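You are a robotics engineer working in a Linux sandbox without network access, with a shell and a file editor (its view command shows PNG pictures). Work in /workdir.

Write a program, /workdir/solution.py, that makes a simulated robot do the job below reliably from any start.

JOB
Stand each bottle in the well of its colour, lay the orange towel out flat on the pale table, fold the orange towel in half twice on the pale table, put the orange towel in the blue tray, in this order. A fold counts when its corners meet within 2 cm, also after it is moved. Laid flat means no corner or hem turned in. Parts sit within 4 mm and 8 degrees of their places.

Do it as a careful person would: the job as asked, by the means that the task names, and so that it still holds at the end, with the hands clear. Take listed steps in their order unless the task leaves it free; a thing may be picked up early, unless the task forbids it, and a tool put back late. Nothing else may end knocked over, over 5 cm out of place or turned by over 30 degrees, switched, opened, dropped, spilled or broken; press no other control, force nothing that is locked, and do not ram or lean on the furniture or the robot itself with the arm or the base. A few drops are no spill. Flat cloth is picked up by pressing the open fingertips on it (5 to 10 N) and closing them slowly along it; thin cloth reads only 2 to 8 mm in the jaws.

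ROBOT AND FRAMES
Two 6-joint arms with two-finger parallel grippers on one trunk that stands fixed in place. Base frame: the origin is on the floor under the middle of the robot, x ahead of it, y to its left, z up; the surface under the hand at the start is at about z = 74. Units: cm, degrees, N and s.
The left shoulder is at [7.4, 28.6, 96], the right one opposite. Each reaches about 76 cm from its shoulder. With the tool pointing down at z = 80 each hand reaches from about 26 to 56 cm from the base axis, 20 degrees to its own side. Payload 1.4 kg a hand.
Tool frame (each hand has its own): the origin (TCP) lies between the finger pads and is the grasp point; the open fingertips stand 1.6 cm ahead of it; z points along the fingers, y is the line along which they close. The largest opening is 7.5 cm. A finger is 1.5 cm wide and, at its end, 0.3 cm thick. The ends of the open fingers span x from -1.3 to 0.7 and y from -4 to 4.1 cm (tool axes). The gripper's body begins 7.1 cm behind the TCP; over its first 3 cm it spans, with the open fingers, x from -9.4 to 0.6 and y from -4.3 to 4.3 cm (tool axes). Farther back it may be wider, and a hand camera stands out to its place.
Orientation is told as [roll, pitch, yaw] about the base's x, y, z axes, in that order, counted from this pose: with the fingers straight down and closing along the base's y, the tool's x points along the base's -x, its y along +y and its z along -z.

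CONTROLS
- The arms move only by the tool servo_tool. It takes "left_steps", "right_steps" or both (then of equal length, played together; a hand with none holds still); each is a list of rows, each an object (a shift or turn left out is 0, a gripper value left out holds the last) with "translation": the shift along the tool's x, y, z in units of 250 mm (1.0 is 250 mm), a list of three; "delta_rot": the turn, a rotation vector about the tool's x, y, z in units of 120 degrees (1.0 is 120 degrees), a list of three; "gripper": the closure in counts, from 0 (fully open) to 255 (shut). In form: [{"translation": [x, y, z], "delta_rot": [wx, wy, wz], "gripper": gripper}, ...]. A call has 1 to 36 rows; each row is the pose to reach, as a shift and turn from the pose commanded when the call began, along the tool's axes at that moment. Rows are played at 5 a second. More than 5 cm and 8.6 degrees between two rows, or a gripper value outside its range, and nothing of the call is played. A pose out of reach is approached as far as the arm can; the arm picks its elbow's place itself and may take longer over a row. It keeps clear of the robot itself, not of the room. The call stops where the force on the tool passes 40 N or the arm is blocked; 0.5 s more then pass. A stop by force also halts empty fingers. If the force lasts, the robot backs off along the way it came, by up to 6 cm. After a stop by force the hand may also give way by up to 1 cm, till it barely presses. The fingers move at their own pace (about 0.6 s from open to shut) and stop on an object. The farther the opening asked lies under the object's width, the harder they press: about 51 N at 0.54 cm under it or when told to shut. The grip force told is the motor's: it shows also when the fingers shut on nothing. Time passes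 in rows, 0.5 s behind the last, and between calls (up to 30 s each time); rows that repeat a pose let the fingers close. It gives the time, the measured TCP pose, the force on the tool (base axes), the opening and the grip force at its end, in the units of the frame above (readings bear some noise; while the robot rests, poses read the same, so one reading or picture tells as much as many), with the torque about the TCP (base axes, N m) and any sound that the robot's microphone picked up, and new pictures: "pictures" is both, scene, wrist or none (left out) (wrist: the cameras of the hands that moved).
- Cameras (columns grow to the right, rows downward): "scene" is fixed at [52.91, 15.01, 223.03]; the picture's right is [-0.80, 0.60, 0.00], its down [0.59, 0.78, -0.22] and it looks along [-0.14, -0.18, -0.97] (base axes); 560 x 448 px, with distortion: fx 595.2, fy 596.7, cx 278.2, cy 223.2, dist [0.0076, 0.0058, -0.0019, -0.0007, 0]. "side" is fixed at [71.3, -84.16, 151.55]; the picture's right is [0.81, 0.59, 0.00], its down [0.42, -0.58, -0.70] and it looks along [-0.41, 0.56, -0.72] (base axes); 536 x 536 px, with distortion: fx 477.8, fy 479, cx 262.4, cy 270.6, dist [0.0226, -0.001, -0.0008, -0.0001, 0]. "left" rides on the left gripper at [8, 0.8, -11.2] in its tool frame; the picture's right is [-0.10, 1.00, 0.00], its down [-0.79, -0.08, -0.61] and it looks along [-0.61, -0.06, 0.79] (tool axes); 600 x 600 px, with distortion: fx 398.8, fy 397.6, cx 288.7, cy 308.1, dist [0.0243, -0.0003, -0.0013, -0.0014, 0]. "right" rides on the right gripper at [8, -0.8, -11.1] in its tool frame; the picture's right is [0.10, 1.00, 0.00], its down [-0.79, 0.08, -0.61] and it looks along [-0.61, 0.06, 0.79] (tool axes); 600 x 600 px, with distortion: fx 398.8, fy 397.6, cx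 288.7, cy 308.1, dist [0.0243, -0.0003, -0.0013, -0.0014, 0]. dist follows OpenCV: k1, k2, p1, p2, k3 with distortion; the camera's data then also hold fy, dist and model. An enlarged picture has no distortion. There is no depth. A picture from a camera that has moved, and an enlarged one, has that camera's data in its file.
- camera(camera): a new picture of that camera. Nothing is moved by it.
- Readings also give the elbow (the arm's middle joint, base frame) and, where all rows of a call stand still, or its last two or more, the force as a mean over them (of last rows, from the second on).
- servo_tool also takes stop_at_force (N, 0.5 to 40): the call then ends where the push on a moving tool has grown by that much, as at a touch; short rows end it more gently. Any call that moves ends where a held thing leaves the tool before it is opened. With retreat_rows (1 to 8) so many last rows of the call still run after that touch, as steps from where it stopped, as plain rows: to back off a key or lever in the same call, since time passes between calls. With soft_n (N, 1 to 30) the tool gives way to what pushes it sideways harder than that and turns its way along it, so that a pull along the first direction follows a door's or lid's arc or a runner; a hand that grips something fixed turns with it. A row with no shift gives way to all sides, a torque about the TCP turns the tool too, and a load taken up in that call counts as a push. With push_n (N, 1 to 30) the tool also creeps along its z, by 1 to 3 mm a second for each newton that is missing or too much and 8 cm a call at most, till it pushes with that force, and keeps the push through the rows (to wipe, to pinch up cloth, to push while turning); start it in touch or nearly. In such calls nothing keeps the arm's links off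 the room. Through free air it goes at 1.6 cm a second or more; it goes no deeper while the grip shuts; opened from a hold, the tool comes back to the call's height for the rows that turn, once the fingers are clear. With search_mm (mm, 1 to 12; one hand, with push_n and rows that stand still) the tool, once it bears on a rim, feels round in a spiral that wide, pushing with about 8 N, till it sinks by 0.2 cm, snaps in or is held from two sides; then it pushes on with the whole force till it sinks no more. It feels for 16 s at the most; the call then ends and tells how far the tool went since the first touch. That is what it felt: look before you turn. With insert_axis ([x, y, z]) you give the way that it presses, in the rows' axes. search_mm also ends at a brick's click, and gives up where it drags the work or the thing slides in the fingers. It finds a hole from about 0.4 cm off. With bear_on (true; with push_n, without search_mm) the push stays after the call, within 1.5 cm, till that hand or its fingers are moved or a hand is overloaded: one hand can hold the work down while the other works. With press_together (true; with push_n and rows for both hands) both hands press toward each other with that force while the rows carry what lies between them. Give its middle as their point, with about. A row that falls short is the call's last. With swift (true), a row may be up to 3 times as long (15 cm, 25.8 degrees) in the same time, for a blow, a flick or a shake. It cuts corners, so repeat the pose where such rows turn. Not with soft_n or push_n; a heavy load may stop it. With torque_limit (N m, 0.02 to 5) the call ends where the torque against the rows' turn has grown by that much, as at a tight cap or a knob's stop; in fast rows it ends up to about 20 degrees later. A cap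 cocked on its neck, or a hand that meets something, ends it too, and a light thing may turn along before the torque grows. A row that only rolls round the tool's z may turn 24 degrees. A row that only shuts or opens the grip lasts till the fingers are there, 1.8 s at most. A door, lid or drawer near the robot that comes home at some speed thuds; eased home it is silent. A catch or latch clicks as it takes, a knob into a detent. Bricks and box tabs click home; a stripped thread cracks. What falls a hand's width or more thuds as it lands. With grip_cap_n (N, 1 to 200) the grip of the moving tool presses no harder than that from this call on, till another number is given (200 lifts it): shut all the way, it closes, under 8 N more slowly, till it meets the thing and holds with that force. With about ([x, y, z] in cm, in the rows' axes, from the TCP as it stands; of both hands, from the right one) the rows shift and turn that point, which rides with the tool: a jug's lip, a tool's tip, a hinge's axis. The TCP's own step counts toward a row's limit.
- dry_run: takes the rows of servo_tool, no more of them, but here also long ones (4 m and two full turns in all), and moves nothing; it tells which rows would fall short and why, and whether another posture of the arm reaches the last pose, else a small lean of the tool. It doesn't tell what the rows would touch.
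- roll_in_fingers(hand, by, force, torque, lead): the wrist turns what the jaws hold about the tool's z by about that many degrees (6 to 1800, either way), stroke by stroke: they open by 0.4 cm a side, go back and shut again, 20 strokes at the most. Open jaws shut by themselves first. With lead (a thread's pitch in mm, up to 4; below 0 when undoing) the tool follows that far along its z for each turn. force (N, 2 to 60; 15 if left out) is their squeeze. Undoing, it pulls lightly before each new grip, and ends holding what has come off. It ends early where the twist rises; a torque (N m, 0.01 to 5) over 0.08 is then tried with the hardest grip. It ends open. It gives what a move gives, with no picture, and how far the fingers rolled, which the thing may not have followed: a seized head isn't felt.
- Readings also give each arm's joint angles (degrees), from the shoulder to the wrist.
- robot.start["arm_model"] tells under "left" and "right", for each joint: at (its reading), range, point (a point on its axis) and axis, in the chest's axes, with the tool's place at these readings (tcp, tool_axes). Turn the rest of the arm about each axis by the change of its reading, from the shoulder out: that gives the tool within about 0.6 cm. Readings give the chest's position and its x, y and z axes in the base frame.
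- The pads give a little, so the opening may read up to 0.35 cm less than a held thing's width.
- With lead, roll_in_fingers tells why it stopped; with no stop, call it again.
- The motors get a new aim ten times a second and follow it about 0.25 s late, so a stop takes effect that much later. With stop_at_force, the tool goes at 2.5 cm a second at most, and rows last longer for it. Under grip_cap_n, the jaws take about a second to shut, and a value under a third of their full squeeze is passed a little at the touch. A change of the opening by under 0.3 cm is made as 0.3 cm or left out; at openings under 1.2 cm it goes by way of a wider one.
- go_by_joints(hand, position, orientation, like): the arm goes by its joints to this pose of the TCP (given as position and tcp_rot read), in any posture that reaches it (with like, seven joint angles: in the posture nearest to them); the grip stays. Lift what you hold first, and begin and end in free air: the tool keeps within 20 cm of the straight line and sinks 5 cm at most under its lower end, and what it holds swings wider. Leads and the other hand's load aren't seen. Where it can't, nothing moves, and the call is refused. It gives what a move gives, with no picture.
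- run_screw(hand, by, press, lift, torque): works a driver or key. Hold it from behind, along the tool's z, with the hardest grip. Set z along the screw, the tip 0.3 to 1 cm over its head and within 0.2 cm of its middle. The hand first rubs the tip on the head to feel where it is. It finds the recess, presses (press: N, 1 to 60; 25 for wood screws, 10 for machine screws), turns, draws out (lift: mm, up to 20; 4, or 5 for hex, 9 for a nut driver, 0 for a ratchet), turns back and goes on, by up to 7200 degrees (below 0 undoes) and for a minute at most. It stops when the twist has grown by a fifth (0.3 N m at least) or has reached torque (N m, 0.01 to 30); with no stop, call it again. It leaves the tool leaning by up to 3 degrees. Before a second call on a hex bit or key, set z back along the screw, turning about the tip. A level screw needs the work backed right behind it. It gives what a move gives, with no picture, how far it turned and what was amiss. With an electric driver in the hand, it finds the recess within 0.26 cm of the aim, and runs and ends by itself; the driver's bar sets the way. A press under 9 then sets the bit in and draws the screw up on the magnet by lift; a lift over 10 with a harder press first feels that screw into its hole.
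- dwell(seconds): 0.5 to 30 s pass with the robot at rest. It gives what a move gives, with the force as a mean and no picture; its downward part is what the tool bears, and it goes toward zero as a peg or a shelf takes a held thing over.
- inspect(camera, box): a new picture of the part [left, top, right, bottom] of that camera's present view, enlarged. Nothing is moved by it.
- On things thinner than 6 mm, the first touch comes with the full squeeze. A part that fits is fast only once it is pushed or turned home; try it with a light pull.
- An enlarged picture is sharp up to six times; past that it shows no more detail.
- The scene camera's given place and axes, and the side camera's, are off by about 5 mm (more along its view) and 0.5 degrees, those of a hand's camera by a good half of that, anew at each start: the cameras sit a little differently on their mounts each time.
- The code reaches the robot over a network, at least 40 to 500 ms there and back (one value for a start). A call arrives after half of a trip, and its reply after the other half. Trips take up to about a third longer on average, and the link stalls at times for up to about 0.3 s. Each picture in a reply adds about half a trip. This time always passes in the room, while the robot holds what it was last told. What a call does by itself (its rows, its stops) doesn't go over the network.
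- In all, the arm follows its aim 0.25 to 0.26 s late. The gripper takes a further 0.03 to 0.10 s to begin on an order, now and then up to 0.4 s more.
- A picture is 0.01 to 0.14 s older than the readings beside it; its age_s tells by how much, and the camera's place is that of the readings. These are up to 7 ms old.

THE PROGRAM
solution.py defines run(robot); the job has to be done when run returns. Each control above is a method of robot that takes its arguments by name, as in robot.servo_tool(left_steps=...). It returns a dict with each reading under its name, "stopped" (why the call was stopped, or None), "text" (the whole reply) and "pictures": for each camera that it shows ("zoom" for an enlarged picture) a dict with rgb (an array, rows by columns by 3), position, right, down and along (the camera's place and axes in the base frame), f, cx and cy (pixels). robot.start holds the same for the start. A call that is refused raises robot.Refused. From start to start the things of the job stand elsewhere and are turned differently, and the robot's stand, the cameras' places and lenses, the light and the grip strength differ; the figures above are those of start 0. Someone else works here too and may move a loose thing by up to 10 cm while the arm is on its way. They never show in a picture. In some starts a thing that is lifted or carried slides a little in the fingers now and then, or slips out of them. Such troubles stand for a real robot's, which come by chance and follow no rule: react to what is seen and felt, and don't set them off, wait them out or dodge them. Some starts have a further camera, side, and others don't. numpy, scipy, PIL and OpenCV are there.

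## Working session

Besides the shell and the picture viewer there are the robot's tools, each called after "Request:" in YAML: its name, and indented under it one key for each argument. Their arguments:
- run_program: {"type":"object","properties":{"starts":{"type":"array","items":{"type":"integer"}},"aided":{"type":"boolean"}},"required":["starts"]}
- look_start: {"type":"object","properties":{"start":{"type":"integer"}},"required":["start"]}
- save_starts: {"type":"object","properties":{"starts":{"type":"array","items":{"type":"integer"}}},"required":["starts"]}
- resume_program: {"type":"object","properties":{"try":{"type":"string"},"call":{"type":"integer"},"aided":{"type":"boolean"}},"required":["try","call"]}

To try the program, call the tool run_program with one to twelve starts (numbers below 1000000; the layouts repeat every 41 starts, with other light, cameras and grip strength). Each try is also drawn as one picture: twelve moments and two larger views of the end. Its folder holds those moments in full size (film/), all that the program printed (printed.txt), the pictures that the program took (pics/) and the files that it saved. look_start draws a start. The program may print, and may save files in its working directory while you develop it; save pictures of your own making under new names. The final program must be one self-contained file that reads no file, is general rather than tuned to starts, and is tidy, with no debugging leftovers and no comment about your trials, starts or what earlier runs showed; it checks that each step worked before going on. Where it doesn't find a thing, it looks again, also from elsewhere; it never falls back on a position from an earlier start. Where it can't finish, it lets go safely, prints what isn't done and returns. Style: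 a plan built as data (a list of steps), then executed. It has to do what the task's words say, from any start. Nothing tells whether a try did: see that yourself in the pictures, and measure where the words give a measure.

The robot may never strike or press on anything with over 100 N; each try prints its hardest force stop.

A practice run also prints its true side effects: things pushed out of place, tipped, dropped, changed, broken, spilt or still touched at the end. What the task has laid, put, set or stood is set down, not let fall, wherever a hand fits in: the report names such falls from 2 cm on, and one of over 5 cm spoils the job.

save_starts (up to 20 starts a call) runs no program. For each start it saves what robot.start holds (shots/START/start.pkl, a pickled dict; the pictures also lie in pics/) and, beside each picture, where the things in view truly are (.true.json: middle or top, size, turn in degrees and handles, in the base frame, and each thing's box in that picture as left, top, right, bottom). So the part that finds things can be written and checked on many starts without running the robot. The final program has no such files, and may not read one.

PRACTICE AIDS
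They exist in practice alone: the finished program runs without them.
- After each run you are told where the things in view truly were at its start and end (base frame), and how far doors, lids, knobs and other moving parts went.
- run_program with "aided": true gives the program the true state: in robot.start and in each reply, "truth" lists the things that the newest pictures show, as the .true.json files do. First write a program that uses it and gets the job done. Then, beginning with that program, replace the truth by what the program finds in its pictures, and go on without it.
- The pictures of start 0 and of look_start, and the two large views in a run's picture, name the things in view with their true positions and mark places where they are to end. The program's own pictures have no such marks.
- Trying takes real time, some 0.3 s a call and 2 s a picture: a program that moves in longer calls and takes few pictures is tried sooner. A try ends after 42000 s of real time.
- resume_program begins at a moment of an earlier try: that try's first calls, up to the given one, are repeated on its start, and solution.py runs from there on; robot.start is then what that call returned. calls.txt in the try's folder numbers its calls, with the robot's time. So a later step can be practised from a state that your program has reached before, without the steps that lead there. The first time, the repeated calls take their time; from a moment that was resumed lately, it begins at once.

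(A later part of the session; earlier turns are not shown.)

```bash
cd /workdir; cat src/p6_towel_see.py; cat src/dbg.py; cat src/tv.py src/all.py src/var.py src/res.py
```

```text
# ---------------------------------------------------------------- seeing the towel

TOWEL_LENGTH, TOWEL_WIDTH, LAYER = 44.8, 29.8, 0.6
# Points of the outline, anticlockwise and a quarter of a cm apart, and which of them are truly
# the towel's edge rather than that of the picture or of an arm.
Outline = namedtuple("Outline", "points sure")
# inward halves the corner; flaw is near 0 where it is square and sharp, with straight sides.
Corner = namedtuple("Corner", "point inward angle flaw")
# Corners and sides run anticlockwise from the near left; ragged is the outline's distance from them.
Sheet = namedtuple("Sheet", "pose corners sides ragged")


def find_towel(view, hidden, height=LAYER):
    """The towel's outline in a view; hidden tells which points of the table cannot be seen."""
    orange = coloured(view, "orange")
    parts = patches(morph(mask_from_above(view, orange, TABLE), cv2.MORPH_OPEN, 3), 900)
    if not parts:
        raise Trouble("the orange towel is not in sight")
    extent = TABLE.point(np.argwhere(parts[0]))
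    grid = Grid(extent.min(0) - 5, extent.max(0) + 5, 0.08)
    mask = morph(mask_from_above(view, orange, grid, TABLE_Z + 0.7 * height), cv2.MORPH_OPEN, 2)
    contours = cv2.findContours(mask.astype(np.uint8), cv2.RETR_EXTERNAL, cv2.CHAIN_APPROX_NONE)[0]
    points = smoothed(grid.point(max(contours, key=cv2.contourArea)[:, 0, ::-1]), 2)
    along = np.r_[0, np.cumsum(norm(np.diff(points, axis=0)))]
    points = np.stack([np.interp(np.arange(0, along[-1], 0.25), along, v) for v in points.T], -1)
    beside = points + 0.7 * unit(np.cross(np.roll(points, -2, 0) - np.roll(points, 2, 0), UP))
    on_wood = minimum_filter1d(sample(wooden(view), view.pixel(beside)), 7, mode="wrap") > 0.9
    return Outline(points, view.shows(points, 4) & (on_wood | ~hidden(points)))


def smoothed(loop, sigma):
    return gaussian_filter1d(loop, sigma, axis=0, mode="wrap")


def area_within(points):
    return np.cross(points, np.roll(points, -1, 0))[:, 2].sum() / 2


def find_corners(outline):
    """All places where the outline juts out."""
    loop = smoothed(outline.points, 1.2)
    near, middle, far = (np.array([np.roll(loop, -k, 0), np.roll(loop, k, 0)]) for k in (4, 10, 16))
    sides = unit(far - near)
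    angle = (bearing(sides[1]) - bearing(sides[0])) % 360
    bent = norm(np.cross(middle - near, sides)).sum(0)
    blunt = norm(np.cross(outline.points - near, sides)).sum(0)
    flaw = ((angle - 88) / 15) ** 2 + (bent / 0.2) ** 2 + (np.maximum(blunt - 0.25, 0) / 0.3) ** 2
    jut = (bearing(middle[1] - loop) - bearing(middle[0] - loop)) % 360
    peaks = ((jut == minimum_filter1d(jut, 21, mode="wrap")) & (jut < 155)
             & minimum_filter1d(outline.sure, 17, mode="wrap"))
    inward = unit(np.cross(UP, middle[0] - middle[1]))
    return [Corner(outline.points[k], inward[k], angle[k], flaw[k]) for k in np.flatnonzero(peaks)]


def sight_lowest(view):
    """The line of sight to the lowest point of the hanging towel, if that is in view."""
    mask = morph(coloured(view, "orange"), cv2.MORPH_OPEN, 3)
    for part in patches(mask, 1500):
        rays = unit(view.ray(np.argwhere(part)[:, ::-1]))
        if rays[:, 2].max() > 0.4:
            dbg_lowest(view, mask, unit(rays[rays[:, 2] < rays[:, 2].min() + 0.015].mean(0)))  #dbg
            return view.pose.p, unit(rays[rays[:, 2] < rays[:, 2].min() + 0.015].mean(0))
    return None


def crossing(sights, guess):
    """The point nearest to lines of sight, and by how much they miss it; guess settles what they leave open."""
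    def misses(point):
        return np.array([np.cross(point - eye, ray) for eye, ray in sights])

    point = least_squares(lambda point: np.append(misses(point), 0.06 * (point - guess)[:2]), guess).x
    return point, norm(misses(point)).max()


def edge_between(left, right):
    """A frame in the middle of an edge, with its y toward the left end."""
    return frame(at_height((left + right) / 2, TABLE_Z), bearing(left - right) - 90)


def fit_sheet(outline):
    """The four-sided figure that is nearest to an outline."""
    facing = (cv2.minAreaRect(outline.points[:, :2].astype(np.float32))[2] + 45) % 90 - 45
    corners = outline.points[(outline.points @ heading(facing + 135 + 90 * np.arange(4)).T).argmax(0)]
    sides = np.roll(corners, -1, 0) - corners
    inside = np.cross(unit(sides), outline.points[:, None] - corners)[..., 2].min(1)
    facing = bearing(sides[1] - sides[3] + np.cross(UP, sides[0] - sides[2]))
    return Sheet(frame(corners.mean(0), facing), corners, norm(sides), abs(inside).max())


def find_far_edge(outline, near, width):
    """The frame of the edge that stays on the table while the one at near is lifted."""
    points = outline.points[outline.sure]
    points = points[local(near, points)[:, 0] > 12]
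    if len(points) < 40:
        raise Trouble("the towel's far edge is not in sight")
    guess = Pose(placed(near, [np.percentile(local(near, points)[:, 0], 85), 0, 0]), near.R)
    points = points[local(guess, points)[:, 0] > -9]
    spread = np.array([5, 2, 0, 0, 0, 8])

    def misses(values):
        seen = local(moved(guess, values * spread), points)
        return np.r_[np.maximum(seen[:, 0], abs(seen[:, 1]) - width / 2) / 0.3, values]

    return moved(guess, spread * least_squares(misses, np.zeros(6), loss="soft_l1").x)



# ---- development only
import pickle, traceback, sys, time
np.set_printoptions(precision=2, suppress=True, linewidth=220)
_LOG = open('log.txt', 'w', buffering=1)
_S = dict(n=0, t=0, truth={}, views=0, last=None)
def _f(x): return round(float(x), 2) if isinstance(x, (float, np.floating)) else x
def dbg(*a): print('[%d %.0fs]' % (_S['n'], _S['t']), *map(_f, a), file=_LOG)
def dbg_move(rig, hand, goal, reply, options):
    arm = rig.arms[hand]
    dbg('   mv', hand[0], 'tip', arm.tip, 'err', arm.read.p - goal.p, norm(turn_vector(goal.R.T @ arm.read.R)), 'F', arm.force, 'w', arm.opening, options or '', reply['stopped'] or '',
        [l for l in reply['text'].split('\n') if not l.startswith(('left_', 'right_', 'chest', 'time', 'left joints', 'right joints', 'stopped in'))] or '')
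def dbg_view(rig, view, name):
    _S['views'] += 1
    view.id = _S['n']
    with open('views.pkl', 'ab') as f:
        pickle.dump(dict(n=_S['n'], name=name, jpg=cv2.imencode('.jpg', view.rgb, [1, 97, cv2.IMWRITE_JPEG_SAMPLING_FACTOR, cv2.IMWRITE_JPEG_SAMPLING_FACTOR_444])[1], K=view.K, pose=tuple(view.pose), balance=view.balance, truth=dict(_S['truth']),
                         tools={h: tuple(a.pose) for h, a in rig.arms.items()}, openings={h: a.opening for h, a in rig.arms.items()}), f)
def dbg_img(name, rgb): cv2.imwrite('d%03d_%s.jpg' % (_S['n'], name), np.ascontiguousarray(rgb[..., ::-1]))
def truth(name): return _S['truth'].get(name)
def _take_truth(reply):
    for t in reply.get('truth') or []: _S['truth'][t['name']] = t
_call = Rig.call
def _logged(self, control, **k):
    _S['n'] += 1
    reply = _call(self, control, **k)
    _S['t'] = reply.get('time', _S['t']); _S['last'] = reply
    _take_truth(reply)
    return reply
Rig.call = _logged
def save_cal(rig):
    pickle.dump(dict(errors={h: a.errors for h, a in rig.arms.items()}, scene=tuple(rig.scene.pose), balance=rig.balance), open('cal.pkl', 'wb'))
def dbg_bottle(view, mask, pose, room):
    im = view.rgb.copy(); im[morph(mask, cv2.MORPH_GRADIENT, 1) & mask] = (0, 255, 255)
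    cv2.polylines(im, [cv2.convexHull(np.round(view.pixel(placed(pose, BOTTLE))).astype(np.int32))], True, (255, 0, 255), 1)
    for w in WELLS: cv2.polylines(im, [np.round(np.clip(view.pixel(placed(room.holder.pose, w + circle(2.125))), -9000, 9000)).astype(np.int32)], True, (0, 0, 0), 1)
    dbg_img('b', im)

def _true_towel():
    t = truth('orange towel')
    if not t: return ''
    c = np.array(t['own_corners'])
    return ('TRUE', c.ravel(), 'top', t['top_z'], 'open', t['lies_open'], 'gaps03,12,01,23', np.array([norm((c[a] - c[b])[:2]) for a, b in ((0, 3), (1, 2), (0, 1), (2, 3))]))
def dbg_towel(room):
    s = fit_sheet(room.towel)
    dbg('TOWEL area', area_within(room.towel.points), 'at', s.pose.p[:2], bearing(s.pose.R[:, 0]), 'sides', s.sides, 'ragged', s.ragged, 'flaws', [round(c.flaw, 1).item() for c in find_corners(room.towel)])
    dbg('     ', *_true_towel())
PICS = False
def dbg_side(rig, r=24):
    if not PICS or _S.get('side') is False: return
    try:
        if 'side' not in _S: _S['side'] = rig.call('camera', camera='side')['pictures']['side']
        p = np.mean([rig.arms[h].tip for h in holding(rig) or HANDS], axis=0); p[2] = (p[2] + 74) / 2
        v = View.of(_S['side']); px = v.pixel(p + circle(r)); c = px.mean(0); s = max(np.ptp(px, axis=0).max() / 2, 45)
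        c = np.clip(c, s, np.array(v.rgb.shape[1::-1]) - s)
        dbg_img('side', rig.call('inspect', camera='side', box=[int(c[0] - s), int(c[1] - s), int(c[0] + s), int(c[1] + s)])['pictures']['zoom']['rgb'])
        dbg('     ', *_true_towel())
    except Trouble: _S['side'] = False
def dbg_hold(rig, side=False):
    if not PICS: return
    for h in holding(rig): rig.hand_view(h)
    if side: dbg_side(rig, 18)
    else: dbg('     ', *_true_towel())
CAP = 900
class Capped(Exception): pass
def dbg_cap(more=0):
    if _S['t'] > CAP + more: raise Capped
_run, _calibrate = run, calibrate
def calibrate(rig, room): _calibrate(rig, room); save_cal(rig)
def run(robot):
    _take_truth(robot.start)
    try: _run(robot)
    except Capped: print('capped')
def dbg_lowest(view, mask, ray):
    im = view.rgb.copy(); im[morph(mask, cv2.MORPH_GRADIENT, 1) & mask] = (0, 255, 255)
    cv2.circle(im, tuple(int(v) for v in view.pixel(view.pose.p + 20 * ray)), 9, (255, 0, 255), 2)
    dbg_img('low', im[::-1, ::-1])
PICS=True;CAP=300
def all_seated(room): return True
CAP=800

VAR={(26.2, 7.4, 99.5): {'pinch1': (4.6, 6.7, 3.0)}, (29.1, 41.7, 97.2): {'pinch1': (4.6, 6.7, 3.0)}, (27.2, 3.2, 97.4): {'pinch1': (4.6, 6.7, 3.0)}, (28.9, 42.1, 97.3): {'pinch1': (4.6, 6.7, 3.0)}, (28.7, 42.7, 97.2): {'pinch1': (4.6, 6.7, 3.0)}, (28.4, 42.7, 97.2): {'pinch1': (4.6, 6.7, 3.0)}, (26.9, 4.8, 100.1): {'pinch1': (3.6, 5.8, 3.0)}, (28.4, 42.8, 101.0): {'pinch1': (3.6, 5.8, 3.0)}, (27.4, 0.1, 97.3): {'pinch1': (3.6, 5.8, 3.0)}, (25.4, 47.2, 97.5): {'pinch1': (3.6, 5.8, 3.0)}, (28.6, 42.4, 97.2): {'pinch1': (3.6, 5.8, 3.0)}, (31.1, 12.1, 97.4): {'pinch1': (3.6, 5.8, 3.0)}}
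_run3=run
def run(robot):
    TUNE.update(min(VAR.items(),key=lambda kv:norm(np.array(kv[0])-robot.start['left_position']))[1]);dbg('VARIANT',TUNE)
    for n,k in (('FIRST_FOLD','1'),('SECOND_FOLD','2')): globals()[n]=globals()[n]._replace(**{a[:-1]:v for a,v in TUNE.items() if a[-1]==k})
    _run3(robot)

import base64
def resumed_rig(robot):
    cal=pickle.loads(base64.b64decode('gASVJQMAAAAAAAB9lCiMBmVycm9yc5R9lCiMBGxlZnSUjBZudW1weS5fY29yZS5tdWx0aWFycmF5lIwMX3JlY29uc3RydWN0lJOUjAVudW1weZSMB25kYXJyYXmUk5RLAIWUQwFilIeUUpQoSwFLEIWUaAeMBWR0eXBllJOUjAJmOJSJiIeUUpQoSwOMATyUTk5OSv////9K/////0sAdJRiiUOAprCvf6vr4T+o/R2peVfEvxtz91AEBMs/GOdOdmBksT/NUzolayfTP+thleKm7sW/Ha/8skvjsj8SVbqmxn/gP/YBxdGyFOE/BKZhdZAxwD9FIuoWnHi0P8HpXgaydsS/v3Z7RGLPi7/6jlNx6auIP70h+6oWvb4/w+LA0WsMqT+UdJRijAVyaWdodJRoBmgJSwCFlGgLh5RSlChLAUsQhZRoE4lDgIWWPpiGlO0/GweI19OX0L+k4UE5hRPOv+dhA9y18vG/2AaJ1Cch57+NBGSVMknzvz2CsxqRNqE/g5GtdE7c2z8CUlHjSO/iPwOA0dg8GMA/GGAoP6Y2ur8ERqVGLpnTP74JHvaPl7y/hg0Dxk/s2r8ICmso52Kkvwi+zMhJvLC/lHSUYnWMBXNjZW5llGgGaAlLAIWUaAuHlFKUKEsBSwOFlGgTiUMY9oTDYcG4UkC5jThPvY42wCRie+PXvmdAlHSUYmgGaAlLAIWUaAuHlFKUKEsBSwNLA4aUaBOJQ0gKKX+TxnjPP3DgjV4rm+0/CdmavOt+0r/tkMT03QTvPzFU6/hBCc6/bXDsZDXCsj8AAAAAAAAAAGiz6nO1FdO/JQaBlUOL7r+UdJRihpSMB2JhbGFuY2WUfZQoaB9oBmgJSwCFlGgLh5RSlChLAUsDhZRoE4lDGKS93RbiU/Q/9paTMoQE9D/wmLmVSf3yP5R0lGJoA2gGaAlLAIWUaAuHlFKUKEsBSwOFlGgTiUMY//iYh8DJ7z/vDspt/jrwP5ORrVD8lfA/lHSUYmgYaAZoCUsAhZRoC4eUUpQoSwFLA4WUaBOJQxgAgdjVQ9HsP9gWQa1by+w/pstD6eUB7T+UdJRidXUu'))
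    start=dict(robot.dwell(seconds=0.5));start['pictures']={}
    for c in ('left','right','scene'):
        o=robot.camera(camera=c);start['pictures'][c]=o['pictures'][c];_take_truth(o)
    class Proxy:
        def __getattr__(self,k): return start if k=='start' else getattr(robot,k)
    rig=Rig(Proxy());_S['n']=4
    for h,a in rig.arms.items(): a.errors=cal['errors'][h]
    rig.scene.pose=Pose(*cal['scene']);rig.balance=cal['balance'];save_cal(rig)
    return rig
```

```bash
cd /workdir; cat src/t17.py src/t18.py; grep -n "def put_in_tray" -A48 src_bak066/p8_towel.py | head -150; grep -n "def take_hems" -B32 -A60 src_bak066/p8_towel.py | head -130; cat dev/mkres.py dev/f12.py
```

```text
PICS=True
def run(robot):
    rig=resumed_rig(robot);room=Room();survey_bench(rig,room);survey_towel(rig,room,2.4)
    try:
        s=fit_sheet(room.towel)
        put_in_tray(rig,room,shifted(edge_between(s.corners[3],s.corners[0]),[0.5,0,0]))
    except Trouble as e: print('trouble',e);dbg_hold(rig,True);[rig.hand_view(h) for h in HANDS]
PICS=True
def run(robot):
    rig=resumed_rig(robot);room=Room();tries=Counter()
    survey_bench(rig,room);survey_towel(rig,room)
    print([(s.name,carry_out(rig,room,s,tries)) for s in towel_steps()[5:6]],tries)
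722:def put_in_tray(rig, room):
723-    """Carry the folded towel by its hems, and lay it along the tray toward the robot.
724-
725-    Its hanging end is drawn in over the far rim, which keeps its halves together.
726-    """
727-    yaw, hems = take_hems(rig, room)
728-
729-    def along(line, *places):
730-        return [sloping("right", yaw, line, [ahead, 0, height], tilt) for ahead, height, tilt in places]
731-
732-    carry(rig, along(hems, (5, 8, 62), (9, 16, 58), (12, 24, 58)), room.obstacles(), speed=10)
733-    dbg_hold(rig, True)  #dbg
734-    for _ in range(3):
735-        tray, obstacles = room.tray, room.obstacles(but=["tray"]) + tray_walls(room.tray)
736-        first, tilt = plan_lay(rig, obstacles, tray, yaw)
737-        carry(rig, along(tray, (first, 24, 60)), obstacles, speed=10)
738-        survey_tray(rig, room)
739-        if norm(room.tray.p - tray.p) < 2:
740-            break
741-    dbg_side(rig, 18)  #dbg
742-    carry(rig, along(room.tray, (first, 18, 60), (0.7 * first, 14.5, 60)), obstacles, speed=5)
743-    dbg_side(rig, 18)  #dbg
744-    carry(rig, along(room.tray, (0.3 * first, 10, 55), (-2, 5.5, min(tilt + 15, 55)), (-7.3, 2.2, tilt)),
745-          obstacles, speed=6)
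746-    dbg_hold(rig, True)  #dbg
747-    aim = rig.arms["right"].aim
748-    rig.move({"right": [shifted(aim, tilt / 55 * to_upper_finger(aim.R))]}, speed=3, opening=[2, 3, 3.8],
749-             loaded=True)
750-    rig.move({"right": [tip_pose(*along(room.tray, (-11, 5.4, tilt - 15))[0][0]["right"])]}, speed=8)
751-    survey_towel(rig, room, 4 * LAYER)
752-
753-
628-    hand, obstacles, widths = "left", room.obstacles(), np.r_[np.arange(6.5, 1.2, -0.5), 0]
629-    pinch = Pinch(placed(spine, [2.0, -1.5, 5.8]), bearing(spine.R[:, 0]), widths[0], 56.0)
630-    cost, poses = plan_pinches(rig, {hand: pinch}, obstacles, 4, None, [-90], (24, 30, 36))
631-    dbg("spine", cost, yaw_of(poses[hand].R), poses[hand].R[:, 2])  #dbg
632-    if np.isinf(cost):
633-        raise Trouble("the folded towel is out of reach")
634-    hover(rig, poses, obstacles, pinch.opening)
635-    confirm_towel(rig, room, hand, spine.p + 3.5 * UP)
636-    descend(rig, hand, poses[hand], 0.2)
637-    aim = rig.arms[hand].aim
638-    rig.move({hand: [closed_to(pinch, aim, max(width, 1)) for width in widths]}, opening=widths)
639-    check_hold(rig, [hand])
640-    dbg_hold(rig)  #dbg
641-    return spine.R.T @ aim.R
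642-
643-
644-def to_upper_finger(R):
645-    return R[..., 1] * np.sign(R[..., 2:, 1])
646-
647-
648-def plan_scoop(rig, obstacles, hems):
649-    """The cost, the yaw and the right hand's way from beyond the spine, along under the hems."""
650-    yaw, tilt = combinations([-90], (60, 64, 68, 72))
651-    R = hems.R @ attitude(yaw, 0, -np.sign(yaw) * tilt)
652-    way = [tip_pose(placed(hems, [*place, 0.7]) + FULL_OPENING / 2 * to_upper_finger(R), R)
653-           for place in ((0.5, 8.5), (3.5, 6), (3.5, 0))]
654-    cost = ((tilt - 75) / 6) ** 2 + sum(
655-        awkwardness(rig, "right", poses, obstacles + [PLATE_BERTH], FULL_OPENING)
656-        for poses in (aloft(way[0]), *way))
657-    return cost.min(), yaw[cost.argmin()], [chosen(poses, cost.argmin()) for poses in way]
658-
659-
660:def take_hems(rig, room):
661-    """Clamp all layers of the folded towel flat at its hems; gives the yaw and the hems' frame.
662-
663-    The left hand turns the towel by its spine and lifts that, so that a finger can get underneath.
664-    """
665-    sheet, obstacles = fit_sheet(room.towel), room.obstacles()
666-    edges = [edge_between(sheet.corners[k - 1], sheet.corners[k]) for k in range(4)]
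667-    k = np.argmax([edge.R[:, 0] @ heading(room.packet_facing) for edge in edges])
668-    nip = take_spine(rig, room, edges[k])
669-
670-    def turned(edge, twist):
671-        centre = sheet.pose.p + min(abs(twist) / 10, 3) * edges[k].R[:, 1]
672-        return Pose(centre + turn("z", twist) @ (edge.p - sheet.pose.p), turn("z", twist) @ edge.R)
673-
674-    def lifting(twist, height):
675-        spine = turned(edges[k], twist)
676-        return {"left": joined(spine, Pose(np.r_[1.4 + height ** 2 / 45, -1.5, height], turn("y", 36) @ nip))}, 7
677-
678-    cost, yaw, way, twist = min(
679-        ((*plan_scoop(rig, obstacles, turned(edges[k - 3], twist)),
680-          twist) for twist in np.arange(-10, -61, -10) - bearing(edges[k].R[:, 0])),
681-        key=lambda plan: plan[0] + abs(plan[3]) / 100)
682-    dbg("scoop", cost, yaw, twist, way[0].R[:, 2])  #dbg
683-    if np.isinf(cost):
684-        raise Trouble("the folded towel's hems are out of reach")
685-    room.packet_facing += twist
686-    carry(rig, [lifting(share * twist, 2.6) for share in (0, 0.33, 0.67, 1)] + [lifting(twist, 6.5)],
687-          obstacles, speed=5)
688-    hover(rig, {"right": way[0]}, obstacles, FULL_OPENING)
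689-    descend(rig, "right", way[0], 0.25)
690-    if PICS: rig.hand_view("right")  #dbg
691-    beneath, under = (shifted(rig.arms["right"].aim, pose.p - way[0].p) for pose in way[1:])
692-    if PICS: rig.go("right", beneath, speed=6); rig.hand_view("right")  #dbg
693-    rig.go("right", beneath, under, speed=5)
694-    if PICS: rig.hand_view("right")  #dbg
695-    carry(rig, [lifting(twist, 3.5)], obstacles, speed=6)
696-    widths = np.r_[np.arange(7.0, 1.2, -0.6), 0]
697-    rig.move({"right": [shifted(under, (max(width, 1.6) - FULL_OPENING) / 2 * to_upper_finger(under.R))
698-                        for width in widths]}, opening=widths)
699-    dbg_hold(rig, True)  #dbg
700-    rig.set_jaws(["left"], [1.5, 2.5, 3.5, 4.5])
701-    raise_hands(rig, obstacles, ["left"])
702-    make_way(rig, "left", obstacles)
703-    check_hold(rig, ["right"])
704-    return yaw, turned(edges[k - 3], twist)
705-
706-
707-def plan_lay(rig, obstacles, tray, yaw):
708-    """How far along the tray the right hand can begin to lay the towel, and how far it can lean at the end."""
709-    def cost(ahead, height, tilt):
710-        ahead, tilt = np.broadcast_arrays(ahead, tilt)
711-        return awkwardness(rig, "right", tip_pose(
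712-            tray.p + np.outer(ahead, tray.R[:, 0]) + height * UP,
713-            tray.R @ attitude(yaw, 0, -np.sign(yaw) * tilt)), obstacles + [PLATE_BERTH], 3.6)
714-
715-    ahead, tilt = np.arange(17.5, 3, -2), np.arange(10, 61, 5)
716-    first = np.argmin(cost(ahead, 24, 60) + cost(ahead, 18, 60) - ahead)
717-    last = np.argmin(cost(-7.3, 2.4, tilt) + cost(-11, 5.4, tilt - 15) - tilt)
718-    dbg("lay", ahead[first], tilt[last])  #dbg
719-    return ahead[first], tilt[last]
720-
import sys,pickle,base64
b=base64.b64encode(open(f'/workdir/runs/{sys.argv[1]}/cal.pkl','rb').read()).decode()
open('/workdir/src/res.py','w').write(f'''
import base64
def resumed_rig(robot):
    cal=pickle.loads(base64.b64decode({b!r}))
    start=dict(robot.dwell(seconds=0.5));start['pictures']={{}}
    for c in ('left','right','scene'):
        o=robot.camera(camera=c);start['pictures'][c]=o['pictures'][c];_take_truth(o)
    class Proxy:
        def __getattr__(self,k): return start if k=='start' else getattr(robot,k)
    rig=Rig(Proxy());_S['n']=4
    for h,a in rig.arms.items(): a.errors=cal['errors'][h]
    rig.scene.pose=Pose(*cal['scene']);rig.balance=cal['balance'];save_cal(rig)
    return rig
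''')
#!/usr/bin/env python3
# f12.py RUNNO...: classic folds. layers 1=FL 2=NL 3=NR 4=FR. after fold 1: (along, left) of top corner minus bottom corner
import sys,re,os,glob,numpy as np
np.set_printoptions(precision=1,suppress=True,linewidth=220,floatmode='fixed',sign=' ')
def true(l): return np.array(re.search(r'TRUE \[(.*?)\]',l)[1].split(),float).reshape(4,3)
for d in sorted(sum((glob.glob(f'/workdir/runs/{r}*') for r in sys.argv[1:]),[])):
    L=open(d+'/log.txt').read().split('\n');order=None;print(os.path.basename(d),*[l.split('VARIANT')[1] for l in L if 'VARIANT' in l]);tag='';last=None;step=''
    for i,l in enumerate(L):
        if 'STEP' in l: step=re.sub(r'^\[.*?\] STEP ','',l)
        if 'STEP lay' in l: order=None
        if '] layers' in l and 'again' not in step:
            c=last;near=np.argsort(c[:,0])[:2];far=np.argsort(c[:,0])[2:];near=near[np.argsort(-c[near,1])];far=far[np.argsort(-c[far,1])]
            order=[far[0],near[0],near[1],far[1]]
        if order is not None and re.search('TROUBLE|far edge|layers',l): tag+=' | '+re.sub(r'^\[.*?\] |array|np.float64|[(),]','',l)[:70]
        if 'TRUE' in l:
            last=true(l);m=re.search(r'TOWEL area (\S+) at \[(.*?)\] (\S+) sides \[(.*?)\] ragged (\S+)',L[i-1])
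            if order is None or not m: continue
            c=last[order];dd=lambda i,j:np.hypot(*(c[i]-c[j])[:2]);S=np.array(m[4].split(),float)
            if dd(0,3)>15:
                y=(c[0]-c[3])[:2];y/=np.linalg.norm(y);x=np.array([y[1],-y[0]]);r=lambda a,b:np.array([(c[a]-c[b])[:2]@x,(c[a]-c[b])[:2]@y,c[a,2]-74])
                print('   ',l[:11],step[:9],'L',r(1,0),'R',r(2,3),'wid %.1f %.1f'%(dd(0,3),dd(1,2)),'sides',S,'rag',m[5],tag if len(tag)<200 else tag[:200])
            else:
                mid=c.mean(0)[:2]-np.array(m[2].split(),float);ang=np.radians(float(m[3])+90*np.arange(4));D=np.c_[np.cos(ang),np.sin(ang)]
                a=D[(D@mid).argmax()];b=np.array([-a[1],a[0]]);r=c-c[0];q=np.c_[r[:,:2]@a,r[:,:2]@b,r[:,2]]
                print('   ',l[:11],step[:9],*q[1:],' 12 %.1f 34 %.1f 23 %.1f 14 %.1f |%.1f %.1f'%(dd(0,1),dd(2,3),dd(1,2),dd(0,3),dd(0,2),dd(1,3)),'sides',S,'rag',m[5],tag[:200])
            tag=''
```

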